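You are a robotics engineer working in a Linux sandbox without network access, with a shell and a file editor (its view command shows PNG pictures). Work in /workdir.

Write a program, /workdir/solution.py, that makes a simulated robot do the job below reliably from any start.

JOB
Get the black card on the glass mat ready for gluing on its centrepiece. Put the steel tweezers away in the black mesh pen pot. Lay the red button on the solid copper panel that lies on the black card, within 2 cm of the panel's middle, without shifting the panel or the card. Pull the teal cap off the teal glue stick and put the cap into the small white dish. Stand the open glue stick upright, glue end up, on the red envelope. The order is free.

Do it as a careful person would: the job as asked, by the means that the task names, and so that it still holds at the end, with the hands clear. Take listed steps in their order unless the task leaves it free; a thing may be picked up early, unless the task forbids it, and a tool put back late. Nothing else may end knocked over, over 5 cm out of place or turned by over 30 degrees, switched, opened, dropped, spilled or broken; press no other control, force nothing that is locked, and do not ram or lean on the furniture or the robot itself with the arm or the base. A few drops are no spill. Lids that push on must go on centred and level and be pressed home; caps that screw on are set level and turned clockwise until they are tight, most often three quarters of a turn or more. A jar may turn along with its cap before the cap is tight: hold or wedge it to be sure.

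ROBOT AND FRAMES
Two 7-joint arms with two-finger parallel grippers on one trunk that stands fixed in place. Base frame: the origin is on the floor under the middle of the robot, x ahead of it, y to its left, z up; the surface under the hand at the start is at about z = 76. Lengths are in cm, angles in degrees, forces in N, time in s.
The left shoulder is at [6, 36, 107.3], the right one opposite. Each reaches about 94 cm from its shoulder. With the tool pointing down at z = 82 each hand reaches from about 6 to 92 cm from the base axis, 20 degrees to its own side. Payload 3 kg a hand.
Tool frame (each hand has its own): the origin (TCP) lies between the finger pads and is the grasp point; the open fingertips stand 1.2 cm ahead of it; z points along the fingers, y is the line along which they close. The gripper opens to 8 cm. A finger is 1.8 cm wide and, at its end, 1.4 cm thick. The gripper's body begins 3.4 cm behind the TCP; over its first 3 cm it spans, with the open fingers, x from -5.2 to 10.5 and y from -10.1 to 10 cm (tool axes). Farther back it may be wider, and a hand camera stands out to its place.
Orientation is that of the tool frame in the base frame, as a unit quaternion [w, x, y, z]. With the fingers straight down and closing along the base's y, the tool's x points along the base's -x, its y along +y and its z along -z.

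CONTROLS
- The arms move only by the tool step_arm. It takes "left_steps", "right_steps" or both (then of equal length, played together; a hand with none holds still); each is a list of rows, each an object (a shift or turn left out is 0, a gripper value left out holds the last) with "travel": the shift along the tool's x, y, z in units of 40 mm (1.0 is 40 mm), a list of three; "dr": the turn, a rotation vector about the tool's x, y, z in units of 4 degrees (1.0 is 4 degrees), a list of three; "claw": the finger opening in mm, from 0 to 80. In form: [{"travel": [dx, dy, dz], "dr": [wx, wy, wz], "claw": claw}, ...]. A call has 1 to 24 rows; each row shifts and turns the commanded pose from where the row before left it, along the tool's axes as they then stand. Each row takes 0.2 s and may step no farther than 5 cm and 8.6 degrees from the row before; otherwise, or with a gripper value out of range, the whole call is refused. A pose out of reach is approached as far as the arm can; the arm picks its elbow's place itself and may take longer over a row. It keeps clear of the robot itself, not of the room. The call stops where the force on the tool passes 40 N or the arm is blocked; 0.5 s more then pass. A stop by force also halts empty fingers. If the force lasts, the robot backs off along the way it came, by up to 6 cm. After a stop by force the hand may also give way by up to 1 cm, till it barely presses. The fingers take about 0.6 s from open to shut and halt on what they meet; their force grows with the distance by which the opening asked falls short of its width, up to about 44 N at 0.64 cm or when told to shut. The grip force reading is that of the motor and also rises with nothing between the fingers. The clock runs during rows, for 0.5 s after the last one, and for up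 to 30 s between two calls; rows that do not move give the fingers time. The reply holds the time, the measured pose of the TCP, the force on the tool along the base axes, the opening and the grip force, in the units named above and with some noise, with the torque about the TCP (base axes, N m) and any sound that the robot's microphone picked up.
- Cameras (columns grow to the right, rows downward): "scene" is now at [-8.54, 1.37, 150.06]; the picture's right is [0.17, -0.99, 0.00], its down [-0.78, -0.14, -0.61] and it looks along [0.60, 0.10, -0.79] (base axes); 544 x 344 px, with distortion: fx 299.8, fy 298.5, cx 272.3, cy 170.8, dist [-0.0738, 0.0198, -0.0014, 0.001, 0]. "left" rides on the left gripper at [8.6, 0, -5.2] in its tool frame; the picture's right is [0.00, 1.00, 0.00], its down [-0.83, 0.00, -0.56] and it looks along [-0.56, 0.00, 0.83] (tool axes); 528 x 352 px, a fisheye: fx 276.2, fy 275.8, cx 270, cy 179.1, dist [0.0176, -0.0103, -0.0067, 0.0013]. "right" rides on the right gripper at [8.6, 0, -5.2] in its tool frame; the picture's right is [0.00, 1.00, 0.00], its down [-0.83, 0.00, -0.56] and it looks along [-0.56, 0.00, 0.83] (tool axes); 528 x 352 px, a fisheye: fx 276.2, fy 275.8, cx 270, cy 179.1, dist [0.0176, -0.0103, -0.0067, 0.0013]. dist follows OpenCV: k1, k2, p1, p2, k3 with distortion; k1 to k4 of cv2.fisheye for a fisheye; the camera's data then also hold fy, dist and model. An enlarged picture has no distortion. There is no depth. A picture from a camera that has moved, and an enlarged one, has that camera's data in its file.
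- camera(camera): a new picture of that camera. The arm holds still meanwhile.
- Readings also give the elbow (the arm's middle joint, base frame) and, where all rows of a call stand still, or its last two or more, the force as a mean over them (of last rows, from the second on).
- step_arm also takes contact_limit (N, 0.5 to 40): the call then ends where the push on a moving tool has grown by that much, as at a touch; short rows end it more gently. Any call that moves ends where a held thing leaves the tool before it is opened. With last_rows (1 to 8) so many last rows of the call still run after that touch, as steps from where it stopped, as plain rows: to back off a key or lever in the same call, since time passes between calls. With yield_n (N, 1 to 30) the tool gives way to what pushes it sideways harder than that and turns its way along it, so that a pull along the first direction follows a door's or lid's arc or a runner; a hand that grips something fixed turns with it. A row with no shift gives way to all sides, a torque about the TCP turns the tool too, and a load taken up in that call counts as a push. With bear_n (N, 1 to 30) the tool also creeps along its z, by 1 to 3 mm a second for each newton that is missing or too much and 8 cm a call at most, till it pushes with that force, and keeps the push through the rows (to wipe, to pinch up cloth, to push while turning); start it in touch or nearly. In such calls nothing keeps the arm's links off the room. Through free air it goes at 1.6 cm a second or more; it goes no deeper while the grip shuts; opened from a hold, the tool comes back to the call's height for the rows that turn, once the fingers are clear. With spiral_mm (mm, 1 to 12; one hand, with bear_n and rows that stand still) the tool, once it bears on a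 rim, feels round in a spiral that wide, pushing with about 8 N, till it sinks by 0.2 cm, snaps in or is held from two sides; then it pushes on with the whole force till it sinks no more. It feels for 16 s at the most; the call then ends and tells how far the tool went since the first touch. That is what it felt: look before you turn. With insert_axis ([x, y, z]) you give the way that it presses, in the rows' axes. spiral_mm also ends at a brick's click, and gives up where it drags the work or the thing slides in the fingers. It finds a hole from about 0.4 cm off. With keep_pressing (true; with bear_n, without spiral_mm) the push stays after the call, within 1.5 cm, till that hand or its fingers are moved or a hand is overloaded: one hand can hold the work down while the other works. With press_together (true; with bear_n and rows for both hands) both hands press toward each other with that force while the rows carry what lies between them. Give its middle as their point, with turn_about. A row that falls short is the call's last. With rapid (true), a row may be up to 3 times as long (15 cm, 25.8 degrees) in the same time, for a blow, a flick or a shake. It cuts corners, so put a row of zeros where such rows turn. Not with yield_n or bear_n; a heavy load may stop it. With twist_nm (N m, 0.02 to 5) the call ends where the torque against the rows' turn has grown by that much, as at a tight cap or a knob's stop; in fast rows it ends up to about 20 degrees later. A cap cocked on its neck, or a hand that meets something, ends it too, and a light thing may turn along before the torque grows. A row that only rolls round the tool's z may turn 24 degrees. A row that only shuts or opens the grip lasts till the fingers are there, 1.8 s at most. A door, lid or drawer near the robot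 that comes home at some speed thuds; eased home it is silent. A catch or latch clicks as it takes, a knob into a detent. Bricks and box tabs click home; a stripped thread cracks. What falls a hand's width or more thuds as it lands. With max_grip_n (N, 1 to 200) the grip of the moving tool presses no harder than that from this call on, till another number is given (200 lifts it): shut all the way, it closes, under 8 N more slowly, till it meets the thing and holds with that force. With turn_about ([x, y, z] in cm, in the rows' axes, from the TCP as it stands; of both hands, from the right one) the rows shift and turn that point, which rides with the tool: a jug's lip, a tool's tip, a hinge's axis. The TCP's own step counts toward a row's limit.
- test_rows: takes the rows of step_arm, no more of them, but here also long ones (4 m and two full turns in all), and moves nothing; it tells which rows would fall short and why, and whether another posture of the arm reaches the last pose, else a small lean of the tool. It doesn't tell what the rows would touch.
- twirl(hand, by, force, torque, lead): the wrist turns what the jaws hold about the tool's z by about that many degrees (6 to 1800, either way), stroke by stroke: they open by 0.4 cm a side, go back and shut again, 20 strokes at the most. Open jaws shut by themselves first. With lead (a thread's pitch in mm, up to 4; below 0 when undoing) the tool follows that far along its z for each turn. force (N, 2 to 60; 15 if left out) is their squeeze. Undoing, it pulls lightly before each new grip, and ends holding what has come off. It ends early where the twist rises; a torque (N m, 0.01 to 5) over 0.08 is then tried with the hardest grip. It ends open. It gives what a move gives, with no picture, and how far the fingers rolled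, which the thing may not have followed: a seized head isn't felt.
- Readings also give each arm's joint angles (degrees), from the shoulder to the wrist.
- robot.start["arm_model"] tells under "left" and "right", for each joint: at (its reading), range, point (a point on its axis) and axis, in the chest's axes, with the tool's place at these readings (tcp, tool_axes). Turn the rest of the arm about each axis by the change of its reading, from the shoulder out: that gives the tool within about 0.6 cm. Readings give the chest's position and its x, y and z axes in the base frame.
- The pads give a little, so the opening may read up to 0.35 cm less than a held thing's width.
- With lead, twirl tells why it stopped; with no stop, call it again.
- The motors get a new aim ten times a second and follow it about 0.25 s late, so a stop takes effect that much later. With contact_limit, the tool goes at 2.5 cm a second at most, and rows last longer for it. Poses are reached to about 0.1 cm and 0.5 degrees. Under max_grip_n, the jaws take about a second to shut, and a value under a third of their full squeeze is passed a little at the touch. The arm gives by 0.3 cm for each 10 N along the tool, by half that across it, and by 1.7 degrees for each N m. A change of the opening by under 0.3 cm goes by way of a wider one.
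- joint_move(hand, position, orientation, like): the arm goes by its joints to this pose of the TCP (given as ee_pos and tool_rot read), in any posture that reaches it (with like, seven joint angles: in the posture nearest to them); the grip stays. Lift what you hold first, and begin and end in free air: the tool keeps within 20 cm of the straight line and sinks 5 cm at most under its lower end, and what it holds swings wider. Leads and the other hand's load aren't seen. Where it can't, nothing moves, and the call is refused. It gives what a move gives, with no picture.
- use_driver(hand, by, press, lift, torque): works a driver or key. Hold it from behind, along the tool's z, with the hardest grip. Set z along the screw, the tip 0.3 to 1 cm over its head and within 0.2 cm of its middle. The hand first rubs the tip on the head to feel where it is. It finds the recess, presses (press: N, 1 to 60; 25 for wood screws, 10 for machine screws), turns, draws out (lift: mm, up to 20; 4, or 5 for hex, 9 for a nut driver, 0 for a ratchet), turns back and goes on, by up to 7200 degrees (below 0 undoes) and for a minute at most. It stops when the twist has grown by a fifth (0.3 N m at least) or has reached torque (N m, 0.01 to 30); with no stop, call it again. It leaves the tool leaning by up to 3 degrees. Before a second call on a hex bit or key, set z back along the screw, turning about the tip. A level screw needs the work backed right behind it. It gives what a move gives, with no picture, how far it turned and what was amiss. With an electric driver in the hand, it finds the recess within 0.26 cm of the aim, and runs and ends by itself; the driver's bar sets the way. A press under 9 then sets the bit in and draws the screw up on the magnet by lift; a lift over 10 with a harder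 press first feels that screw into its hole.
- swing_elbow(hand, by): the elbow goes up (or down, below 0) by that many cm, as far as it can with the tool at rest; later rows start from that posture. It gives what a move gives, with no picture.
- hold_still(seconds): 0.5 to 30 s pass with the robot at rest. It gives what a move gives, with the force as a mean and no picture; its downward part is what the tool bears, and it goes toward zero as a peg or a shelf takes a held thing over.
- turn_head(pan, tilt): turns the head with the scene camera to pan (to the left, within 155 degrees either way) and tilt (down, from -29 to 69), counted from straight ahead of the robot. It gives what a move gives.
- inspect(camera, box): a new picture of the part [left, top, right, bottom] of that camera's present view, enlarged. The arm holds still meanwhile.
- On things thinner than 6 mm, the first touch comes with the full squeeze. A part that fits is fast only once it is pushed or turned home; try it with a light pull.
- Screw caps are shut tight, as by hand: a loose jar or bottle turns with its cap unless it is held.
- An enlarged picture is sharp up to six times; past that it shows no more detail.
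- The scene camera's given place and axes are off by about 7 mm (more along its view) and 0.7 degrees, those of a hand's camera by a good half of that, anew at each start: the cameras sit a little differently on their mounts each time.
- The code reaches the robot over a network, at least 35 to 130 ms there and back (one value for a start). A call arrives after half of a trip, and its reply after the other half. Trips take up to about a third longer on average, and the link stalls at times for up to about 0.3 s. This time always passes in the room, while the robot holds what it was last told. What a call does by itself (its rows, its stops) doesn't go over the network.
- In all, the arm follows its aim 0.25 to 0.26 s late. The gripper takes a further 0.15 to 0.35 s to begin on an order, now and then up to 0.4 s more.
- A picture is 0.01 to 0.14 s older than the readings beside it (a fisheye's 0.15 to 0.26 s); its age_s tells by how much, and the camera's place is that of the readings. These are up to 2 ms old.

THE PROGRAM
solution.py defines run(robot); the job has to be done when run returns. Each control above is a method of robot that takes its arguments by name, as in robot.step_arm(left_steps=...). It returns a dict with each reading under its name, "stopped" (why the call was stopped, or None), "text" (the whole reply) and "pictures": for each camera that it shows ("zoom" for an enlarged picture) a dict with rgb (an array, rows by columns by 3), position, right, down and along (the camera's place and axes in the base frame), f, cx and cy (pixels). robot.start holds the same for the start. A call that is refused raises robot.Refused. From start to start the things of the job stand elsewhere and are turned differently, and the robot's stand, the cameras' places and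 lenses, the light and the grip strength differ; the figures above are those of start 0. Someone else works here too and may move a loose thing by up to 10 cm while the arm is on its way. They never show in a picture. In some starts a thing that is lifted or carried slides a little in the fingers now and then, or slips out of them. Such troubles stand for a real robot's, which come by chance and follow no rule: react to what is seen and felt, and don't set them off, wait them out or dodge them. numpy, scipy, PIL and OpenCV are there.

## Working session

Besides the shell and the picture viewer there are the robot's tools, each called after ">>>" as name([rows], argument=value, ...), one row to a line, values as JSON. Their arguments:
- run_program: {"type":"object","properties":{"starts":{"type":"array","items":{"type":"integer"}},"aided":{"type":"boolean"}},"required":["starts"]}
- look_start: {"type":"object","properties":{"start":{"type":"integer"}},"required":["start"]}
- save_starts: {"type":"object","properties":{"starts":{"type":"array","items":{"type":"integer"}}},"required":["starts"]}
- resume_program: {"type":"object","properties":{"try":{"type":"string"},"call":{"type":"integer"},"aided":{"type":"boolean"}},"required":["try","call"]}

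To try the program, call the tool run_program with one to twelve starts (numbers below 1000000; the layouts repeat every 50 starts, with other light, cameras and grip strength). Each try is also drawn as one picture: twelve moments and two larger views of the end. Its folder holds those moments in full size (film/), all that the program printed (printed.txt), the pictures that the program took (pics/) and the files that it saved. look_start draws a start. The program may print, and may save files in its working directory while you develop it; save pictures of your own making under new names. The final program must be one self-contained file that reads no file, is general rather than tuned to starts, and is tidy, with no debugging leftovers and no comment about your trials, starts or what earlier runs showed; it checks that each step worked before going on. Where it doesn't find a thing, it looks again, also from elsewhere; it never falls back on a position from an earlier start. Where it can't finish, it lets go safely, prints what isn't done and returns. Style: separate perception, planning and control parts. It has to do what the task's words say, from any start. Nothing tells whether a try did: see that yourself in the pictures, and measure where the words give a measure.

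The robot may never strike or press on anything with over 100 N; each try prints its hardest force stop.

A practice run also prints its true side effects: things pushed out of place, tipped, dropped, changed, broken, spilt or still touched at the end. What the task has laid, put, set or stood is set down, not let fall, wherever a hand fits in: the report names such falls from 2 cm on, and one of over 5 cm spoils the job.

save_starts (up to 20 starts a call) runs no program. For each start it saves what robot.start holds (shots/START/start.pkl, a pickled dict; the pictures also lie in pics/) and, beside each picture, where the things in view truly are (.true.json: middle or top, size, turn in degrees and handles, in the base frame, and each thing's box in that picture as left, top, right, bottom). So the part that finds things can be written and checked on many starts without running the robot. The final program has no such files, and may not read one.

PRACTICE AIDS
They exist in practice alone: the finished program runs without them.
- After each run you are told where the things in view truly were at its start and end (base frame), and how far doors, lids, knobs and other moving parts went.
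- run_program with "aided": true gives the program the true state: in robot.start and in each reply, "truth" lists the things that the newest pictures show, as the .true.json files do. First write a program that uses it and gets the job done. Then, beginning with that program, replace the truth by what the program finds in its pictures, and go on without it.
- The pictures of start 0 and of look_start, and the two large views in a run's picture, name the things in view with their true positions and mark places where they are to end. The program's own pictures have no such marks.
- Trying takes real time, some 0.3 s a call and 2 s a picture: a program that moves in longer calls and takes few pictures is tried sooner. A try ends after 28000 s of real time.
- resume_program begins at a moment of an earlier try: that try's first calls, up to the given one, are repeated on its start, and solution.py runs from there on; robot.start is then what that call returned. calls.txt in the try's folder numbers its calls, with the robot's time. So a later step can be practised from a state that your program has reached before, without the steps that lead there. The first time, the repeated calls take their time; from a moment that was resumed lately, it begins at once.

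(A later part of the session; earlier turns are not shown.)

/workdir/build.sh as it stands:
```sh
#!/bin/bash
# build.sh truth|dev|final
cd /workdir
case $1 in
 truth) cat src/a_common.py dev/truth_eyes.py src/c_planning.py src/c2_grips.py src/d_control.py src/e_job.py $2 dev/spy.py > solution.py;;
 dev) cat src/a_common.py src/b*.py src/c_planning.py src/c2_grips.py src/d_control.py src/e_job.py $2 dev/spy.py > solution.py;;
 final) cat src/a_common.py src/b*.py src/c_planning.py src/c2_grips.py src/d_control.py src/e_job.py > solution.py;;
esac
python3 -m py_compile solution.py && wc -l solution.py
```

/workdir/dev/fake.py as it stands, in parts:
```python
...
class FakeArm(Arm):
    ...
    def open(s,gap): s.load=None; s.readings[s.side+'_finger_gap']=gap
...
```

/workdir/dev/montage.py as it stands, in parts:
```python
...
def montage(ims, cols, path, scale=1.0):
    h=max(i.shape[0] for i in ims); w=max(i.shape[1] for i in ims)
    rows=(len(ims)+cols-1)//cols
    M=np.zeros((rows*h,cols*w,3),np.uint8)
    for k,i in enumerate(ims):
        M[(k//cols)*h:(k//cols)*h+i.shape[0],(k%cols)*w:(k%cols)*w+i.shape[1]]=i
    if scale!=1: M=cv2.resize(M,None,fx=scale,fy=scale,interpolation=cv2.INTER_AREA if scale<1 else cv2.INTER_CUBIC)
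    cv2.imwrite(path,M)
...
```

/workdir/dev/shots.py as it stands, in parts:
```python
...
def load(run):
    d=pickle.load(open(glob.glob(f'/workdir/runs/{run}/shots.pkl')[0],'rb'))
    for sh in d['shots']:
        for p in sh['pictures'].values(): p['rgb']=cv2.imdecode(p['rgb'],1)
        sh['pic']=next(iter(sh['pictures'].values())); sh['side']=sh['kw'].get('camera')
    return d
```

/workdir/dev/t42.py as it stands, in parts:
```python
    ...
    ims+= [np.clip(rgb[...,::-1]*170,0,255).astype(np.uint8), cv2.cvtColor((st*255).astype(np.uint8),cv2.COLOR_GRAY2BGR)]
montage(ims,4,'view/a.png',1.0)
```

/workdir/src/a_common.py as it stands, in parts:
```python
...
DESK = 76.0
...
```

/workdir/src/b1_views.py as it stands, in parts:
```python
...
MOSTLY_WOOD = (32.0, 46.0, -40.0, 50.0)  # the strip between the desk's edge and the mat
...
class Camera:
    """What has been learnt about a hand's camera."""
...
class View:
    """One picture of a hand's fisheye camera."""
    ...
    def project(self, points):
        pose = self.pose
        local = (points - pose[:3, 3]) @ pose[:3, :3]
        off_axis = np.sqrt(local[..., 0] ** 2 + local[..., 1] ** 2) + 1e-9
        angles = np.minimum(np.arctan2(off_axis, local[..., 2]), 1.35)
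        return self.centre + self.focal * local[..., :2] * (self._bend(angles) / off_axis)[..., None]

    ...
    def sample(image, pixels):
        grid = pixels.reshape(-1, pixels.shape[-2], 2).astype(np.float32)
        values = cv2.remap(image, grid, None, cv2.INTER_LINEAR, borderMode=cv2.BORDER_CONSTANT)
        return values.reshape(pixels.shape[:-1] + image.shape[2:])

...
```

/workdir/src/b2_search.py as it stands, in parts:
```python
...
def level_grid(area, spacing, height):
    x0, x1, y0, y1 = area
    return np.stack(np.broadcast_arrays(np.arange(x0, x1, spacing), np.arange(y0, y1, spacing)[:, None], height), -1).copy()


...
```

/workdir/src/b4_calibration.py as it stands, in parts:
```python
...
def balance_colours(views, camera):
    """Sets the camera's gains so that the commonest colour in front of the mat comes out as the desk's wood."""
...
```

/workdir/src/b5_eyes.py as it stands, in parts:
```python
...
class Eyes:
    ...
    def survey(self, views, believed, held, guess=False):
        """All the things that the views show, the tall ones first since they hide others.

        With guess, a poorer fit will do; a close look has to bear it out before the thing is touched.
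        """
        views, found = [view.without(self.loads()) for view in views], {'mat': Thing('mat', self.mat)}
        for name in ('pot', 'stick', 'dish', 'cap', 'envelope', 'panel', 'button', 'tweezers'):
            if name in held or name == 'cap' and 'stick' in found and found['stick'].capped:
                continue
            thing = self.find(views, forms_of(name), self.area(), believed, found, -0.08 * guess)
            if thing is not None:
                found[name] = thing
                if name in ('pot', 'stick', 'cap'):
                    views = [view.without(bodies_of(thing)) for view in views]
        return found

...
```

>>> save_starts(starts=[300,301,302,303,304,305,306,307,308,309,310,311,312,313,314,315,316,317,318,319])

```text
shots/300: start.pkl, pics/000_scene.true.json, pics/000_right.true.json, pics/000_left.true.json
shots/301: start.pkl, pics/000_scene.true.json, pics/000_right.true.json, pics/000_left.true.json
shots/302: start.pkl, pics/000_scene.true.json, pics/000_right.true.json, pics/000_left.true.json
shots/303: start.pkl, pics/000_scene.true.json, pics/000_right.true.json, pics/000_left.true.json
shots/304: start.pkl, pics/000_scene.true.json, pics/000_right.true.json, pics/000_left.true.json
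shots/305: start.pkl, pics/000_scene.true.json, pics/000_right.true.json, pics/000_left.true.json
shots/306: start.pkl, pics/000_scene.true.json, pics/000_right.true.json, pics/000_left.true.json
shots/307: start.pkl, pics/000_scene.true.json, pics/000_right.true.json, pics/000_left.true.json
shots/308: start.pkl, pics/000_scene.true.json, pics/000_right.true.json, pics/000_left.true.json
shots/309: start.pkl, pics/000_scene.true.json, pics/000_right.true.json, pics/000_left.true.json
shots/310: start.pkl, pics/000_scene.true.json, pics/000_right.true.json, pics/000_left.true.json
shots/311: start.pkl, pics/000_scene.true.json, pics/000_right.true.json, pics/000_left.true.json
shots/312: start.pkl, pics/000_scene.true.json, pics/000_right.true.json, pics/000_left.true.json
shots/313: start.pkl, pics/000_scene.true.json, pics/000_right.true.json, pics/000_left.true.json
shots/314: start.pkl, pics/000_scene.true.json, pics/000_right.true.json, pics/000_left.true.json
shots/315: start.pkl, pics/000_scene.true.json, pics/000_right.true.json, pics/000_left.true.json
shots/316: start.pkl, pics/000_scene.true.json, pics/000_right.true.json, pics/000_left.true.json
shots/317: start.pkl, pics/000_scene.true.json, pics/000_right.true.json, pics/000_left.true.json
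shots/318: start.pkl, pics/000_scene.true.json, pics/000_right.true.json, pics/000_left.true.json
shots/319: start.pkl, pics/000_scene.true.json, pics/000_right.true.json, pics/000_left.true.json
```

>>> save_starts(starts=[320,321,322,323,324,325,326,327,328,329,350,351,352,353,354,355,356,357,358,359])

```text
shots/320: start.pkl, pics/000_scene.true.json, pics/000_right.true.json, pics/000_left.true.json
shots/321: start.pkl, pics/000_scene.true.json, pics/000_right.true.json, pics/000_left.true.json
shots/322: start.pkl, pics/000_scene.true.json, pics/000_right.true.json, pics/000_left.true.json
shots/323: start.pkl, pics/000_scene.true.json, pics/000_right.true.json, pics/000_left.true.json
shots/324: start.pkl, pics/000_scene.true.json, pics/000_right.true.json, pics/000_left.true.json
shots/325: start.pkl, pics/000_scene.true.json, pics/000_right.true.json, pics/000_left.true.json
shots/326: start.pkl, pics/000_scene.true.json, pics/000_right.true.json, pics/000_left.true.json
shots/327: start.pkl, pics/000_scene.true.json, pics/000_right.true.json, pics/000_left.true.json
shots/328: start.pkl, pics/000_scene.true.json, pics/000_right.true.json, pics/000_left.true.json
shots/329: start.pkl, pics/000_scene.true.json, pics/000_right.true.json, pics/000_left.true.json
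shots/350: start.pkl, pics/000_scene.true.json, pics/000_right.true.json, pics/000_left.true.json
shots/351: start.pkl, pics/000_scene.true.json, pics/000_right.true.json, pics/000_left.true.json
shots/352: start.pkl, pics/000_scene.true.json, pics/000_right.true.json, pics/000_left.true.json
shots/353: start.pkl, pics/000_scene.true.json, pics/000_right.true.json, pics/000_left.true.json
shots/354: start.pkl, pics/000_scene.true.json, pics/000_right.true.json, pics/000_left.true.json
shots/355: start.pkl, pics/000_scene.true.json, pics/000_right.true.json, pics/000_left.true.json
shots/356: start.pkl, pics/000_scene.true.json, pics/000_right.true.json, pics/000_left.true.json
shots/357: start.pkl, pics/000_scene.true.json, pics/000_right.true.json, pics/000_left.true.json
shots/358: start.pkl, pics/000_scene.true.json, pics/000_right.true.json, pics/000_left.true.json
shots/359: start.pkl, pics/000_scene.true.json, pics/000_right.true.json, pics/000_left.true.json
```

>>> save_starts(starts=[360,361,362,363,364,365,366,367,368,369,370,371,372,373,374,375,376,377,378,379])

```text
shots/360: start.pkl, pics/000_scene.true.json, pics/000_right.true.json, pics/000_left.true.json
shots/361: start.pkl, pics/000_scene.true.json, pics/000_right.true.json, pics/000_left.true.json
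shots/362: start.pkl, pics/000_scene.true.json, pics/000_right.true.json, pics/000_left.true.json
shots/363: start.pkl, pics/000_scene.true.json, pics/000_right.true.json, pics/000_left.true.json
shots/364: start.pkl, pics/000_scene.true.json, pics/000_right.true.json, pics/000_left.true.json
shots/365: start.pkl, pics/000_scene.true.json, pics/000_right.true.json, pics/000_left.true.json
shots/366: start.pkl, pics/000_scene.true.json, pics/000_right.true.json, pics/000_left.true.json
shots/367: start.pkl, pics/000_scene.true.json, pics/000_right.true.json, pics/000_left.true.json
shots/368: start.pkl, pics/000_scene.true.json, pics/000_right.true.json, pics/000_left.true.json
shots/369: start.pkl, pics/000_scene.true.json, pics/000_right.true.json, pics/000_left.true.json
shots/370: start.pkl, pics/000_scene.true.json, pics/000_right.true.json, pics/000_left.true.json
shots/371: start.pkl, pics/000_scene.true.json, pics/000_right.true.json, pics/000_left.true.json
shots/372: start.pkl, pics/000_scene.true.json, pics/000_right.true.json, pics/000_left.true.json
shots/373: start.pkl, pics/000_scene.true.json, pics/000_right.true.json, pics/000_left.true.json
shots/374: start.pkl, pics/000_scene.true.json, pics/000_right.true.json, pics/000_left.true.json
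shots/375: start.pkl, pics/000_scene.true.json, pics/000_right.true.json, pics/000_left.true.json
shots/376: start.pkl, pics/000_scene.true.json, pics/000_right.true.json, pics/000_left.true.json
shots/377: start.pkl, pics/000_scene.true.json, pics/000_right.true.json, pics/000_left.true.json
shots/378: start.pkl, pics/000_scene.true.json, pics/000_right.true.json, pics/000_left.true.json
shots/379: start.pkl, pics/000_scene.true.json, pics/000_right.true.json, pics/000_left.true.json
```

```bash
cd /workdir; cat > dev/t45.py <<'E'
from pv import *
rows=[]
for d in sorted(glob.glob('shots/*'),key=lambda p:int(p.split('/')[1])):
    s=pickle.load(open(d+'/start.pkl','rb'))
    for side in ('left','right'):
        pic=s['pictures'][side]; cam=Camera(); v=View(pic,cam); balance_colours([v],cam)
        raw=pic['rgb'].astype(np.float32); g=level_grid(MOSTLY_WOOD,0.5,DESK); p=v.project(g); ok=v.sample(v.open,p)>0.99
        light=np.median(v.sample(raw,p)[ok].mean(1))
        grey=raw.mean(2); hp=grey-cv2.medianBlur(grey,3); fine=grey-cv2.GaussianBlur(grey,(0,0),0.8)
        noise=np.percentile(np.abs(fine[v.open>0]),35)/light*100
        sharp=np.percentile(np.abs(fine[v.open>0]),99)/light*100
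        clip=(raw.max(2)>250)[v.open>0].mean()*100
        rows.append((int(d.split('/')[1]),side,np.log(cam.gains[0]/cam.gains[2]),np.log(cam.gains[1]**2/cam.gains[0]/cam.gains[2]),light,noise,sharp,clip,pic['f']))
for k,name in enumerate(('red/blue','green','light','noise','sharp','clip','f'),2):
    r=sorted(rows,key=lambda r:r[k]); print(name,'median %.2f'%r[len(r)//2][k],'| low',[(x[0],x[1][0],round(float(x[k]),2)) for x in r[:5]],'| high',[(x[0],x[1][0],round(float(x[k]),2)) for x in r[-5:]])
E
dev/py dev/t45.py
```

```text
red/blue median 0.08 | low [(363, 'l', -0.09), (277, 'r', -0.08), (307, 'r', -0.08), (260, 'l', -0.08), (9, 'l', -0.05)] | high [(219, 'l', 0.63), (324, 'l', 0.64), (275, 'l', 0.67), (206, 'l', 0.96), (276, 'l', 1.0)]
green median 0.09 | low [(276, 'l', -0.34), (206, 'l', -0.25), (279, 'l', -0.02), (18, 'l', 0.0), (27, 'l', 0.0)] | high [(12, 'l', 0.18), (219, 'l', 0.18), (324, 'l', 0.19), (273, 'l', 0.19), (377, 'l', 0.2)]
light median 92.00 | low [(4, 'l', 39.85), (255, 'r', 73.3), (264, 'r', 76.59), (259, 'l', 80.9), (214, 'r', 91.87)] | high [(264, 'l', 155.92), (376, 'r', 159.61), (353, 'l', 160.85), (315, 'l', 165.68), (369, 'l', 171.5)]
noise median 0.36 | low [(16, 'r', 0.28), (6, 'r', 0.29), (220, 'r', 0.29), (225, 'r', 0.29), (223, 'r', 0.3)] | high [(255, 'r', 0.61), (264, 'r', 0.62), (354, 'l', 0.65), (259, 'l', 0.66), (379, 'l', 0.72)]
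sharp median 9.85 | low [(16, 'r', 5.12), (209, 'l', 5.48), (15, 'l', 5.63), (265, 'l', 5.86), (225, 'r', 5.87)] | high [(363, 'l', 21.35), (377, 'l', 22.74), (354, 'l', 24.63), (366, 'l', 27.32), (379, 'l', 29.25)]
clip median 0.00 | low [(0, 'r', 0.0), (1, 'l', 0.0), (2, 'l', 0.0), (4, 'l', 0.0), (4, 'r', 0.0)] | high [(3, 'r', 8.72), (369, 'l', 9.31), (272, 'l', 9.62), (20, 'l', 9.62), (200, 'l', 13.52)]
f median 276.20 | low [(0, 'l', 276.2), (0, 'r', 276.2), (1, 'l', 276.2), (1, 'r', 276.2), (2, 'l', 276.2)] | high [(377, 'r', 276.2), (378, 'l', 276.2), (378, 'r', 276.2), (379, 'l', 276.2), (379, 'r', 276.2)]
numpy/_core/fromnumeric.py:3860: RuntimeWarning: Mean of empty slice.
  return _methods._mean(a, axis=axis, dtype=dtype,
numpy/_core/_methods.py:144: RuntimeWarning: invalid value encountered in divide
  ret = ret.dtype.type(ret / rcount)
```

```bash
cd /workdir; cat > dev/t45.py <<'E'
from pv import *
import json
rows=[]; pics={}
for d in sorted(glob.glob('shots/*'),key=lambda p:int(p.split('/')[1])):
    s=pickle.load(open(d+'/start.pkl','rb')); n=int(d.split('/')[1])
    for side in ('left','right'):
        pic=s['pictures'][side]; cam=Camera(); v=View(pic,cam)
        raw=pic['rgb'].astype(np.float32); g=level_grid((36,100,-45,50),0.5,DESK); p=v.project(g); ok=v.sample(v.open,p)>0.99
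        c=v.sample(raw,p)[ok]+1; light=np.percentile(c.mean(1),70)
        c=c[c.mean(1)>0.6*light]; rb=np.log(c[:,0]/c[:,2]); gm=np.log(c[:,1]**2/c[:,0]/c[:,2])
        grey=raw.mean(2); fine=grey-cv2.GaussianBlur(grey,(0,0),0.8)
        noise=np.percentile(np.abs(fine[v.open>0]),35)/light*100
        sharp=np.percentile(np.abs(fine[v.open>0]),99)/light*100
        clip=(c.max(1)>250).mean()*100
        rows.append((n,side,np.percentile(rb,20),np.median(gm),light,noise,sharp,clip)); pics[n,side]=pic['rgb'][...,::-1].copy()
ims=[]
for k,name in enumerate(('red/blue','green','light','noise','sharp','clip'),2):
    r=sorted(rows,key=lambda r:r[k]); print(name,'median %.2f'%r[len(r)//2][k],'| low',[(x[0],x[1][0],round(float(x[k]),2)) for x in r[:6]],'| high',[(x[0],x[1][0],round(float(x[k]),2)) for x in r[-6:]])
    for x in (r[0],r[-1]): ims.append(cv2.putText(pics[x[0],x[1]].copy(),f'{name} {x[0]}{x[1][0]}',(10,30),0,0.9,(0,255,0),2))
montage(ims,4,'view/a.png',0.75)
E
dev/py dev/t45.py
```

```text
red/blue median -0.02 | low [(279, 'l', -0.42), (322, 'l', -0.21), (21, 'l', -0.16), (29, 'r', -0.15), (278, 'l', -0.14), (11, 'l', -0.14)] | high [(260, 'l', 0.1), (307, 'r', 0.1), (375, 'r', 0.1), (260, 'r', 0.11), (360, 'l', 0.12), (277, 'r', 0.13)]
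green median 0.04 | low [(273, 'r', -0.05), (256, 'l', -0.04), (277, 'r', -0.03), (351, 'l', -0.03), (368, 'l', -0.02), (252, 'r', -0.02)] | high [(322, 'l', 0.1), (15, 'r', 0.1), (360, 'l', 0.1), (365, 'l', 0.11), (214, 'l', 0.12), (279, 'l', 0.15)]
light median 148.30 | low [(255, 'r', 98.91), (254, 'l', 111.28), (255, 'l', 111.53), (354, 'l', 111.67), (359, 'l', 112.54), (305, 'r', 114.16)] | high [(272, 'l', 189.62), (7, 'l', 189.67), (369, 'l', 190.54), (200, 'l', 194.37), (6, 'r', 195.31), (3, 'r', 210.3)]
noise median 0.33 | low [(16, 'r', 0.23), (371, 'r', 0.23), (12, 'r', 0.24), (253, 'r', 0.24), (314, 'r', 0.24), (203, 'r', 0.25)] | high [(354, 'l', 0.52), (276, 'l', 0.52), (377, 'l', 0.53), (24, 'l', 0.54), (27, 'l', 0.55), (273, 'l', 0.57)]
sharp median 10.22 | low [(203, 'r', 4.09), (16, 'r', 4.23), (23, 'r', 4.27), (203, 'l', 4.52), (318, 'r', 4.6), (354, 'r', 4.66)] | high [(366, 'l', 22.15), (377, 'l', 22.42), (276, 'l', 22.92), (273, 'l', 23.17), (24, 'l', 23.23), (27, 'l', 23.66)]
clip median 0.00 | low [(0, 'l', 0.0), (0, 'r', 0.0), (1, 'l', 0.0), (1, 'r', 0.0), (2, 'l', 0.0), (4, 'l', 0.0)] | high [(351, 'l', 6.89), (315, 'l', 6.98), (369, 'l', 7.56), (200, 'l', 9.42), (6, 'r', 9.76), (3, 'r', 18.62)]
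```

View /workdir/view/a.png

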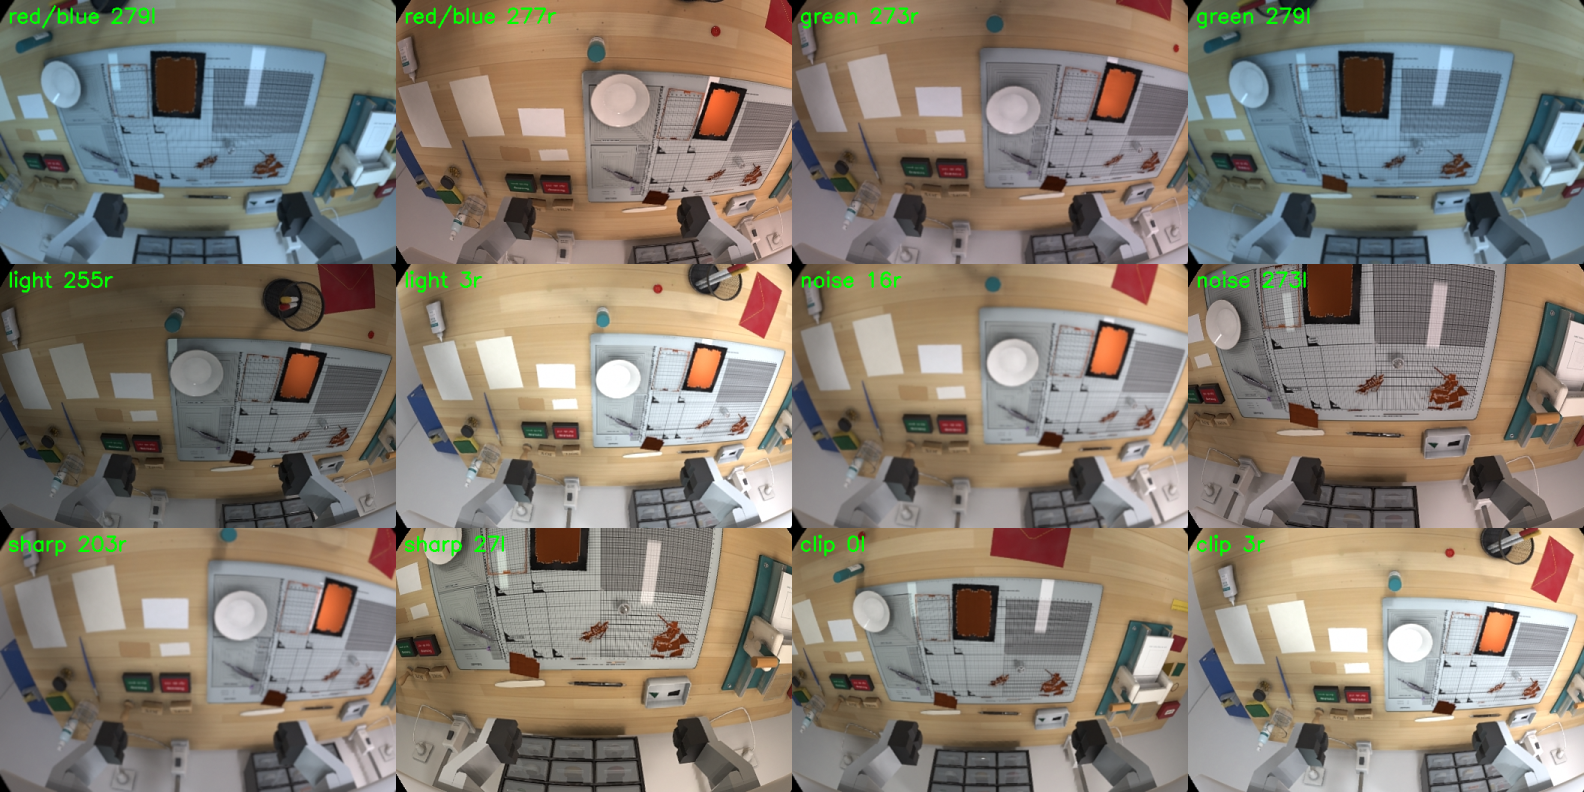

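```bash
cd /workdir; sed -i 's/-0.08 \* guess/-0.15 * guess/' src/b5_eyes.py; ./build.sh dev
```

```text
2041 solution.py
```

>>> run_program(starts=[279,277,255,203,354,200,369,273], aided=true)

```text
start 279: the program ran to its end; ended at 331 s after 143 calls; force stops 1, the hardest at 40 N; side effects: none; picture: runs/030_start279/film.png
truly, at the start (base frame, cm): steel craft tweezers middle [71.6, -7.2, 76.8], turned -122.0 degrees; pen pot middle [34.2, 3.1, 80.9], turned -74.0 degrees; button middle [24.6, -1.6, 76.2], turned -26.0 degrees; copper spacer panel middle [53.7, 14.5, 76.6], turned -93.0 degrees; glue stick middle [40.0, -13.0, 80.3], turned -90.0 degrees; small dish middle [50.8, -10.5, 77.7], turned -61.0 degrees; red envelope middle [24.8, 22.9, 76.0], turned 55.0 degrees; short lamp head middle [65.8, -22.5, 133.6], turned to 0.0 degrees (shut -60.0, open 60.0); glue stick cap middle [40.0, -13.0, 84.1], turned -90.0 degrees; red gel pen cap middle [35.7, -0.2, 86.7], turned -74.0 degrees; yellow gel pen cap middle [34.7, -0.5, 86.8], turned -74.0 degrees; black card panel middle [53.7, 14.7, 76.5], turned -94.0 degrees; red gel pen middle [34.9, 2.5, 82.3], turned -74.0 degrees; yellow gel pen middle [33.9, 2.2, 82.3], turned -74.0 degrees; copper art deco frame middle [54.6, 4.6, 76.5], turned -95.0 degrees; glass craft mat middle [64.1, 14.7, 76.2], turned -90.0 degrees
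truly, at the end (base frame, cm): steel craft tweezers middle [36.5, 1.6, 82.3], turned 83.0 degrees; pen pot middle [34.2, 3.1, 80.9], turned -74.0 degrees; button middle [53.7, 14.5, 76.8], turned 4.0 degrees; copper spacer panel middle [53.7, 14.5, 76.6], turned -93.0 degrees; glue stick middle [25.1, 23.2, 80.4], turned 120.0 degrees; small dish middle [50.8, -10.5, 77.7], turned -61.0 degrees; red envelope middle [24.8, 22.9, 76.0], turned 55.0 degrees; craft glue bottle middle [37.7, -57.0, 77.5], turned -90.0 degrees; white insert paper middle [54.0, -60.5, 76.0]; cream card base middle [52.5, -40.5, 76.0], turned -88.0 degrees; sliding press bed middle [64.4, 65.0, 81.3], slid to 0.0 (shut 0.0, open 17.0); press crank middle [72.0, 61.8, 85.1], turned to 0.0 degrees (shut 0.0, open 360.0); lid middle [73.0, -57.0, 81.5], turned -90.0 degrees; ruler middle [46.5, 87.0, 76.1], turned -89.0 degrees; white background panel middle [56.5, -25.0, 76.0], turned -92.0 degrees; gold beads jar middle [73.0, -57.0, 78.9], turned -90.0 degrees
truly, parts that move: short lamp head turns from -60 (shut) to 60 (open) degrees: 0 at the start, 0 to 0 on the way, 0 at the end; sliding press bed slides from 0 (shut) to 170 (open) mm: 0 at the start, 0 to 0 on the way, 0 at the end; press crank turns from 0 (shut) to 360 (open) degrees: 0 at the start, 0 to 0 on the way, 0 at the end; tweezer leg turns from 0 (shut) to 4 (open) degrees: -0 at the start, -0 to 0.2 on the way, -0 at the end
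[30] holding the button
[40] set the button down
[49] holding the tweezers
[76] set the tweezers down
[86] holding the stick
[98] pulled the cap off
[107] set the stick down
[119] set the cap down
[143] done: the button on the middle of the copper panel
[143] done: the tweezers in the pen pot
[143] done: the open glue stick upright on the envelope
[143] done: the cap in the dish
cpu 82.4

start 277: the program ran to its end; ended at 330 s after 147 calls; force stops 0; side effects: none; picture: runs/030_start277/film.png
truly, at the start (base frame, cm): steel craft tweezers middle [71.6, -17.1, 76.8], turned -122.0 degrees; pen pot middle [27.3, -7.9, 80.9], turned -62.0 degrees; button middle [35.9, -0.6, 76.2], turned 173.0 degrees; copper spacer panel middle [53.7, 4.5, 76.6], turned -93.0 degrees; glue stick middle [40.0, -23.0, 80.3], turned -90.0 degrees; small dish middle [50.4, -18.7, 77.7], turned 169.0 degrees; red envelope middle [27.9, 21.1, 76.0], turned 82.0 degrees; glue stick cap middle [40.0, -23.0, 84.1], turned -90.0 degrees; red gel pen cap middle [29.5, -10.8, 86.7], turned -62.0 degrees; yellow gel pen cap middle [28.5, -11.3, 86.8], turned -62.0 degrees; red gel pen middle [28.1, -8.3, 82.3], turned -62.0 degrees; yellow gel pen middle [27.2, -8.8, 82.3], turned -62.0 degrees; short lamp head middle [65.8, -32.5, 133.6], turned to 0.0 degrees (shut -60.0, open 60.0); white background panel middle [56.5, -35.0, 76.0], turned -92.0 degrees; copper art deco frame middle [54.6, -5.4, 76.5], turned -95.0 degrees; clear glue cap middle [67.7, 16.1, 78.1], turned -90.0 degrees
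truly, at the end (base frame, cm): steel craft tweezers middle [29.2, -8.1, 82.4], turned 22.0 degrees; pen pot middle [27.3, -7.9, 80.9], turned -62.0 degrees; button middle [53.4, 4.7, 76.8], turned 129.0 degrees; copper spacer panel middle [53.7, 4.5, 76.6], turned -93.0 degrees; glue stick middle [28.3, 21.6, 80.4], turned 106.0 degrees; small dish middle [50.4, -18.7, 77.7], turned 169.0 degrees; red envelope middle [27.9, 21.1, 76.0], turned 82.0 degrees; craft glue bottle middle [37.7, -67.0, 77.5], turned -90.0 degrees; cream card base middle [52.5, -50.5, 76.0], turned -88.0 degrees; sliding press bed middle [64.4, 55.0, 81.3], slid to 0.0 (shut 0.0, open 17.0); white insert paper middle [54.0, -70.5, 76.0]; ruler middle [46.5, 77.0, 76.1], turned -89.0 degrees; white background panel middle [56.5, -35.0, 76.0], turned -92.0 degrees; red mounting card middle [60.0, 71.5, 76.0], turned -96.0 degrees; press crank middle [72.0, 51.8, 85.1], turned to 0.0 degrees (shut 0.0, open 360.0); kraft gift tag middle [65.5, -43.5, 76.0], turned -94.0 degrees
truly, parts that move: short lamp head turns from -60 (shut) to 60 (open) degrees: 0 at the start, 0 to 0 on the way, 0 at the end; sliding press bed slides from 0 (shut) to 170 (open) mm: 0 at the start, 0 to 0 on the way, 0 at the end; press crank turns from 0 (shut) to 360 (open) degrees: 0 at the start, 0 to 0 on the way, 0 at the end; tweezer leg turns from 0 (shut) to 4 (open) degrees: -0 at the start, -0 to 0.1 on the way, -0 at the end
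[29] holding the button
[33] ~~ look: panel seen [53.21  4.63 76.6 ] true [53.7, 4.5, 76.6]
[39] set the button down
[51] holding the tweezers
[57] ~~ tweezers in right off [0.5  0.   0.03] tilt 30
[58] ~~ tweezers in right off [0.5  0.   0.03] tilt 30
[80] set the tweezers down
[91] holding the stick
[103] pulled the cap off
[112] set the stick down
[124] set the cap down
[147] done: the button on the middle of the copper panel
[147] done: the tweezers in the pen pot
[147] done: the open glue stick upright on the envelope
[147] done: the cap in the dish
cpu 82.6

start 255: the program ran to its end; ended at 332 s after 144 calls; force stops 0; side effects: none; picture: runs/030_start255/film.png
truly, at the start (base frame, cm): steel craft tweezers middle [71.6, -2.1, 76.8], turned -122.0 degrees; pen pot middle [36.1, 12.2, 80.9], turned -95.0 degrees; button middle [40.7, 38.5, 76.2], turned 26.0 degrees; copper spacer panel middle [53.7, 19.5, 76.6], turned -93.0 degrees; glue stick middle [40.0, -8.0, 80.3], turned -90.0 degrees; small dish middle [52.1, -4.6, 77.7], turned -14.0 degrees; red envelope middle [30.5, 28.6, 76.0], turned 106.0 degrees; glue stick cap middle [40.0, -8.0, 84.1], turned -90.0 degrees; red gel pen cap middle [36.3, 8.6, 86.7], turned -95.0 degrees; yellow gel pen cap middle [35.2, 8.7, 86.8], turned -95.0 degrees; red gel pen middle [36.6, 11.4, 82.3], turned -95.0 degrees; yellow gel pen middle [35.5, 11.5, 82.3], turned -95.0 degrees; copper art deco frame middle [54.6, 9.6, 76.5], turned -95.0 degrees; white background panel middle [56.5, -20.0, 76.0], turned -92.0 degrees; black card panel middle [53.7, 19.7, 76.5], turned -94.0 degrees; clear glue cap middle [67.7, 31.1, 78.1], turned -90.0 degrees
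truly, at the end (base frame, cm): steel craft tweezers middle [38.8, 13.1, 82.4], turned -179.0 degrees; pen pot middle [36.1, 12.2, 80.9], turned -95.0 degrees; button middle [53.9, 19.5, 76.8], turned 11.0 degrees; copper spacer panel middle [53.6, 19.5, 76.6], turned -93.0 degrees; glue stick middle [30.8, 28.8, 80.4], turned 135.0 degrees; small dish middle [52.1, -4.6, 77.7], turned -14.0 degrees; red envelope middle [30.5, 28.6, 76.0], turned 106.0 degrees; craft glue bottle middle [37.7, -52.0, 77.5], turned -90.0 degrees; white insert paper middle [54.0, -55.5, 76.0]; cream card base middle [52.5, -35.5, 76.0], turned -88.0 degrees; sliding press bed middle [64.4, 70.0, 81.3], slid to 0.0 (shut 0.0, open 17.0); press crank middle [72.0, 66.8, 85.1], turned to 0.0 degrees (shut 0.0, open 360.0); lid middle [73.0, -52.0, 81.5], turned -90.0 degrees; gold beads jar middle [73.0, -52.0, 78.9], turned -90.0 degrees; tweezer leg middle [38.8, 13.5, 82.8], turned to -0.0 degrees (shut 0.0, open 4.0); copper offcut middle [71.3, 40.5, 76.6], turned 70.0 degrees
truly, parts that move: sliding press bed slides from 0 (shut) to 170 (open) mm: 0 at the start, 0 to 0 on the way, 0 at the end; press crank turns from 0 (shut) to 360 (open) degrees: 0 at the start, 0 to 0 on the way, 0 at the end; tweezer leg turns from 0 (shut) to 4 (open) degrees: -0 at the start, -0 to 0.2 on the way, -0 at the end
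[31] holding the button
[41] set the button down
[54] holding the tweezers
[79] set the tweezers down
[89] holding the stick
[101] pulled the cap off
[110] set the stick down
[120] set the cap down
[144] done: the button on the middle of the copper panel
[144] done: the tweezers in the pen pot
[144] done: the open glue stick upright on the envelope
[144] done: the cap in the dish
cpu 83.6

start 203: the program ran to its end; ended at 322 s after 138 calls; force stops 0; side effects: none; picture: runs/030_start203/film.png
truly, at the start (base frame, cm): steel craft tweezers middle [76.6, -12.1, 76.8], turned -122.0 degrees; pen pot middle [34.9, 5.2, 80.9], turned 147.0 degrees; button middle [39.2, -5.8, 76.2], turned -171.0 degrees; copper spacer panel middle [58.7, 9.5, 76.6], turned -93.0 degrees; glue stick middle [45.0, -18.0, 80.3], turned -90.0 degrees; small dish middle [61.1, -14.1, 77.7], turned -34.0 degrees; red envelope middle [38.7, 24.9, 76.0], turned 167.0 degrees; glue stick cap middle [45.0, -18.0, 84.1], turned -90.0 degrees; clear glue cap middle [72.7, 21.1, 78.1], turned -90.0 degrees; black card panel middle [58.7, 9.7, 76.5], turned -94.0 degrees; long lamp head middle [75.3, 40.2, 133.6], turned to 0.0 degrees (shut -60.0, open 60.0); yellow gel pen cap middle [32.2, 7.6, 86.8], turned 147.0 degrees; copper offcut middle [76.3, 30.5, 76.6], turned 70.0 degrees; glass craft mat middle [69.1, 9.7, 76.2], turned -90.0 degrees; red gel pen cap middle [31.6, 6.7, 86.7], turned 147.0 degrees; copper offcut middle [78.2, 31.6, 76.5], turned 90.0 degrees
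truly, at the end (base frame, cm): steel craft tweezers middle [36.1, 3.9, 81.6], turned -140.0 degrees; pen pot middle [34.9, 5.2, 80.9], turned 147.0 degrees; button middle [58.8, 9.5, 76.8], turned -157.0 degrees; copper spacer panel middle [58.7, 9.5, 76.6], turned -93.0 degrees; glue stick middle [38.7, 25.2, 80.4], turned 105.0 degrees; small dish middle [61.1, -14.1, 77.7], turned -34.0 degrees; red envelope middle [38.7, 24.9, 76.0], turned 167.0 degrees; craft glue bottle middle [42.7, -62.0, 77.5], turned -90.0 degrees; cream card base middle [57.5, -45.5, 76.0], turned -88.0 degrees; white insert paper middle [59.0, -65.5, 76.0]; sliding press bed middle [69.4, 60.0, 81.3], slid to 0.0 (shut 0.0, open 17.0); ruler middle [51.5, 82.0, 76.1], turned -89.0 degrees; white background panel middle [61.5, -30.0, 76.0], turned -92.0 degrees; press crank middle [77.0, 56.8, 85.1], turned to 0.0 degrees (shut 0.0, open 360.0); kraft gift tag middle [70.5, -38.5, 76.0], turned -94.0 degrees
truly, parts that move: long lamp head turns from -60 (shut) to 60 (open) degrees: 0 at the start, 0 to 0 on the way, 0 at the end; tweezer leg turns from 0 (shut) to 4 (open) degrees: -0 at the start, -0 to 0.1 on the way, -0 at the end; sliding press bed slides from 0 (shut) to 170 (open) mm: 0 at the start, 0 to 0 on the way, 0 at the end; press crank turns from 0 (shut) to 360 (open) degrees: 0 at the start, 0 to 0 on the way, 0 at the end
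[29] holding the button
[39] set the button down
[48] holding the tweezers
[72] set the tweezers down
[82] holding the stick
[94] pulled the cap off
[103] set the stick down
[114] set the cap down
[138] done: the button on the middle of the copper panel
[138] done: the tweezers in the pen pot
[138] done: the open glue stick upright on the envelope
[138] done: the cap in the dish
cpu 82.6

start 354: the program ran to its end; ended at 344 s after 147 calls; force stops 0; side effects: none; picture: runs/030_start354/film.png
truly, at the start (base frame, cm): steel craft tweezers middle [76.6, -12.1, 76.8], turned -122.0 degrees; pen pot middle [44.1, -5.1, 80.9], turned 135.0 degrees; button middle [35.5, 0.4, 76.2], turned -74.0 degrees; copper spacer panel middle [58.7, 9.5, 76.6], turned -93.0 degrees; glue stick middle [45.0, -18.0, 80.3], turned -90.0 degrees; small dish middle [63.9, -15.0, 77.7], turned -4.0 degrees; red envelope middle [40.0, 22.5, 76.0], turned 107.0 degrees; glue stick cap middle [45.0, -18.0, 84.1], turned -90.0 degrees; red gel pen cap middle [41.2, -3.0, 86.7], turned 135.0 degrees; yellow gel pen cap middle [41.9, -2.2, 86.8], turned 135.0 degrees; red gel pen middle [43.2, -5.0, 82.3], turned 135.0 degrees; yellow gel pen middle [44.0, -4.2, 82.3], turned 135.0 degrees; black card panel middle [58.7, 9.7, 76.5], turned -94.0 degrees; clear glue cap middle [72.7, 21.1, 78.1], turned -90.0 degrees; glass craft mat middle [69.1, 9.7, 76.2], turned -90.0 degrees; white background panel middle [61.5, -30.0, 76.0], turned -92.0 degrees
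truly, at the end (base frame, cm): steel craft tweezers middle [45.4, -6.0, 81.5], turned 59.0 degrees; pen pot middle [44.1, -5.1, 80.9], turned 135.0 degrees; button middle [58.6, 9.5, 76.8], turned -59.0 degrees; copper spacer panel middle [58.7, 9.5, 76.6], turned -93.0 degrees; glue stick middle [40.1, 22.7, 80.4], turned 167.0 degrees; small dish middle [63.9, -15.0, 77.7], turned -4.0 degrees; red envelope middle [40.0, 22.5, 76.0], turned 107.0 degrees; craft glue bottle middle [42.7, -62.0, 77.5], turned -90.0 degrees; cream card base middle [57.5, -45.5, 76.0], turned -88.0 degrees; white insert paper middle [59.0, -65.5, 76.0]; sliding press bed middle [69.4, 60.0, 81.3], slid to 0.0 (shut 0.0, open 17.0); ruler middle [51.5, 82.0, 76.1], turned -89.0 degrees; white background panel middle [61.5, -30.0, 76.0], turned -92.0 degrees; press crank middle [77.0, 56.8, 85.1], turned to 0.0 degrees (shut 0.0, open 360.0); kraft gift tag middle [70.5, -38.5, 76.0], turned -94.0 degrees
truly, parts that move: sliding press bed slides from 0 (shut) to 170 (open) mm: 0 at the start, 0 to 0 on the way, 0 at the end; press crank turns from 0 (shut) to 360 (open) degrees: 0 at the start, 0 to 0 on the way, 0 at the end; tweezer leg turns from 0 (shut) to 4 (open) degrees: -0 at the start, -0 to 0.1 on the way, -0 at the end
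[31] holding the button
[41] set the button down
[57] holding the tweezers
[81] set the tweezers down
[91] holding the stick
[104] pulled the cap off
[113] set the stick down
[124] set the cap down
[147] done: the button on the middle of the copper panel
[147] done: the tweezers in the pen pot
[147] done: the open glue stick upright on the envelope
[147] done: the cap in the dish
cpu 83.4

start 200: the program ran to its end; ended at 322 s after 142 calls; force stops 0; side effects: none; picture: runs/030_start200/film.png
truly, at the start (base frame, cm): steel craft tweezers middle [76.6, -2.2, 76.8], turned -122.0 degrees; pen pot middle [27.4, -3.6, 80.9], turned 25.0 degrees; button middle [37.0, -6.4, 76.2], turned -4.0 degrees; copper spacer panel middle [58.7, 19.5, 76.6], turned -93.0 degrees; glue stick middle [45.0, -8.0, 80.3], turned -90.0 degrees; small dish middle [55.9, -5.7, 77.7], turned -97.0 degrees; red envelope middle [40.7, 32.1, 76.0], turned 83.0 degrees; glue stick cap middle [45.0, -8.0, 84.1], turned -90.0 degrees; yellow gel pen cap middle [30.8, -2.6, 86.8], turned 25.0 degrees; red gel pen cap middle [30.4, -1.6, 86.7], turned 26.0 degrees; black card panel middle [58.7, 19.7, 76.5], turned -94.0 degrees; clear glue cap middle [72.7, 31.1, 78.1], turned -90.0 degrees; copper art deco frame middle [59.6, 9.6, 76.5], turned -95.0 degrees; white background panel middle [61.5, -20.0, 76.0], turned -92.0 degrees; glass craft mat middle [69.1, 19.7, 76.2], turned -90.0 degrees; yellow gel pen middle [28.3, -3.8, 82.3], turned 25.0 degrees
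truly, at the end (base frame, cm): steel craft tweezers middle [26.8, -5.2, 81.6], turned -18.0 degrees; pen pot middle [27.4, -3.6, 80.9], turned 25.0 degrees; button middle [58.7, 19.4, 76.8], turned -63.0 degrees; copper spacer panel middle [58.7, 19.5, 76.6], turned -94.0 degrees; glue stick middle [40.7, 32.4, 80.4], turned -179.0 degrees; small dish middle [55.9, -5.7, 77.7], turned -97.0 degrees; red envelope middle [40.7, 32.1, 76.0], turned 83.0 degrees; craft glue bottle middle [42.7, -52.0, 77.5], turned -90.0 degrees; white insert paper middle [59.0, -55.5, 76.0]; cream card base middle [57.5, -35.5, 76.0], turned -88.0 degrees; sliding press bed middle [69.4, 70.0, 81.3], slid to 0.0 (shut 0.0, open 17.0)
truly, parts that move: sliding press bed slides from 0 (shut) to 170 (open) mm: 0 at the start, 0 to 0 on the way, 0 at the end; tweezer leg turns from 0 (shut) to 4 (open) degrees: -0 at the start, -0 to 0.3 on the way, -0 at the end
[30] holding the button
[40] set the button down
[49] holding the tweezers
[75] set the tweezers down
[86] holding the stick
[98] pulled the cap off
[107] set the stick down
[118] set the cap down
[142] done: the button on the middle of the copper panel
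[142] done: the tweezers in the pen pot
[142] done: the open glue stick upright on the envelope
[142] done: the cap in the dish
cpu 82.5

start 369: the program ran to its end; ended at 328 s after 150 calls; force stops 0; side effects: none; picture: runs/030_start369/film.png
truly, at the start (base frame, cm): steel craft tweezers middle [71.6, -7.1, 76.8], turned -122.0 degrees; pen pot middle [32.8, -22.4, 80.9], turned 135.0 degrees; button middle [35.6, 35.6, 76.2], turned -1.0 degrees; copper spacer panel middle [53.7, 14.5, 76.6], turned -93.0 degrees; glue stick middle [40.0, -13.0, 80.3], turned -90.0 degrees; small dish middle [57.3, -7.2, 77.7], turned 102.0 degrees; red envelope middle [28.9, 22.2, 76.0], turned 54.0 degrees; glue stick cap middle [40.0, -13.0, 84.1], turned -90.0 degrees; yellow gel pen cap middle [30.7, -19.5, 86.8], turned 135.0 degrees; red gel pen cap middle [29.9, -20.2, 86.7], turned 135.0 degrees; short lamp head middle [65.8, -22.5, 133.6], turned to 0.0 degrees (shut -60.0, open 60.0); black card panel middle [53.7, 14.7, 76.5], turned -94.0 degrees; clear glue cap middle [67.7, 26.1, 78.1], turned -90.0 degrees; glass craft mat middle [64.1, 14.7, 76.2], turned -90.0 degrees; yellow gel pen middle [32.7, -21.5, 82.3], turned 135.0 degrees; red gel pen middle [31.9, -22.3, 82.3], turned 135.0 degrees
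truly, at the end (base frame, cm): steel craft tweezers middle [30.4, -22.3, 82.2], turned -66.0 degrees; pen pot middle [32.8, -22.4, 80.9], turned 135.0 degrees; button middle [53.4, 14.4, 76.8], turned -16.0 degrees; copper spacer panel middle [53.7, 14.5, 76.6], turned -93.0 degrees; glue stick middle [29.3, 21.8, 80.4], turned 29.0 degrees; small dish middle [57.3, -7.2, 77.7], turned 102.0 degrees; red envelope middle [28.9, 22.2, 76.0], turned 54.0 degrees; craft glue bottle middle [37.7, -57.0, 77.5], turned -90.0 degrees; white insert paper middle [54.0, -60.5, 76.0]; cream card base middle [52.5, -40.5, 76.0], turned -88.0 degrees; sliding press bed middle [64.4, 65.0, 81.3], slid to 0.0 (shut 0.0, open 17.0); red gel pen middle [32.0, -22.2, 82.3], turned 135.0 degrees; red gel pen cap middle [30.0, -20.2, 86.8], turned 135.0 degrees; tweezer leg middle [30.4, -21.9, 82.5], turned to -0.0 degrees (shut 0.0, open 4.0); yellow gel pen middle [32.7, -21.5, 82.2], turned 135.0 degrees; yellow gel pen cap middle [30.7, -19.5, 86.7], turned 135.0 degrees
truly, parts that move: short lamp head turns from -60 (shut) to 60 (open) degrees: 0 at the start, 0 to 0 on the way, 0 at the end; sliding press bed slides from 0 (shut) to 170 (open) mm: 0 at the start, 0 to 0 on the way, 0 at the end; press crank turns from 0 (shut) to 360 (open) degrees: 0 at the start, 0 to 0 on the way, 0 at the end; tweezer leg turns from 0 (shut) to 4 (open) degrees: -0 at the start, -0 to 0.1 on the way, -0 at the end
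[30] holding the button
[40] set the button down
[48] things have changed on the way to the tweezers; planning anew
[57] holding the tweezers
[84] set the tweezers down
[92] holding the stick
[106] pulled the cap off
[115] set the stick down
[127] set the cap down
[150] done: the button on the middle of the copper panel
[150] done: the tweezers in the pen pot
[150] done: the open glue stick upright on the envelope
[150] done: the cap in the dish
cpu 86.3

start 273: the program ran to its end; ended at 330 s after 144 calls; force stops 0; side effects: none; picture: runs/030_start273/film.png
truly, at the start (base frame, cm): steel craft tweezers middle [71.6, -7.2, 76.8], turned -122.0 degrees; pen pot middle [27.9, -4.8, 80.9], turned 159.0 degrees; button middle [39.6, 30.6, 76.2], turned 84.0 degrees; copper spacer panel middle [53.7, 14.5, 76.6], turned -93.0 degrees; glue stick middle [40.0, -13.0, 80.3], turned -90.0 degrees; small dish middle [57.4, -9.3, 77.7], turned 163.0 degrees; red envelope middle [28.1, 18.7, 76.0], turned -89.0 degrees; glue stick cap middle [40.0, -13.0, 84.1], turned -90.0 degrees; clear glue cap middle [67.7, 26.1, 78.1], turned -90.0 degrees; glass craft mat middle [64.1, 14.7, 76.2], turned -90.0 degrees; copper tree base middle [73.0, 21.0, 76.6], turned -63.0 degrees; wide copper tree tier middle [73.5, 22.2, 76.5], turned -30.0 degrees; black card panel middle [53.7, 14.7, 76.5], turned -94.0 degrees; red gel pen cap middle [24.4, -4.0, 86.7], turned 159.0 degrees; yellow gel pen cap middle [24.8, -3.0, 86.8], turned 159.0 degrees; copper offcut middle [71.3, 35.5, 76.6], turned 70.0 degrees
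truly, at the end (base frame, cm): steel craft tweezers middle [29.2, -4.9, 81.5], turned 86.0 degrees; pen pot middle [27.9, -4.8, 80.9], turned 159.0 degrees; button middle [53.6, 14.3, 76.8], turned 53.0 degrees; copper spacer panel middle [53.7, 14.5, 76.6], turned -93.0 degrees; glue stick middle [28.4, 19.0, 80.4], turned 135.0 degrees; small dish middle [57.4, -9.3, 77.7], turned 163.0 degrees; red envelope middle [28.1, 18.7, 76.0], turned -89.0 degrees; craft glue bottle middle [37.7, -57.0, 77.5], turned -90.0 degrees; white insert paper middle [54.0, -60.5, 76.0]; cream card base middle [52.5, -40.5, 76.0], turned -88.0 degrees; sliding press bed middle [64.4, 65.0, 81.3], slid to 0.0 (shut 0.0, open 17.0); press crank middle [72.0, 61.8, 85.1], turned to 0.0 degrees (shut 0.0, open 360.0); lid middle [73.0, -57.0, 81.5], turned -90.0 degrees; ruler middle [46.5, 87.0, 76.1], turned -89.0 degrees; white background panel middle [56.5, -25.0, 76.0], turned -92.0 degrees; gold beads jar middle [73.0, -57.0, 78.9], turned -90.0 degrees
truly, parts that move: sliding press bed slides from 0 (shut) to 170 (open) mm: 0 at the start, 0 to 0 on the way, 0 at the end; press crank turns from 0 (shut) to 360 (open) degrees: 0 at the start, 0 to 0 on the way, 0 at the end; tweezer leg turns from 0 (shut) to 4 (open) degrees: -0 at the start, -0 to 0.2 on the way, -0 at the end
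[30] holding the button
[40] set the button down
[52] holding the tweezers
[77] set the tweezers down
[87] holding the stick
[99] pulled the cap off
[108] set the stick down
[120] set the cap down
[144] done: the button on the middle of the copper panel
[144] done: the tweezers in the pen pot
[144] done: the open glue stick upright on the envelope
[144] done: the cap in the dish
cpu 84.7
```

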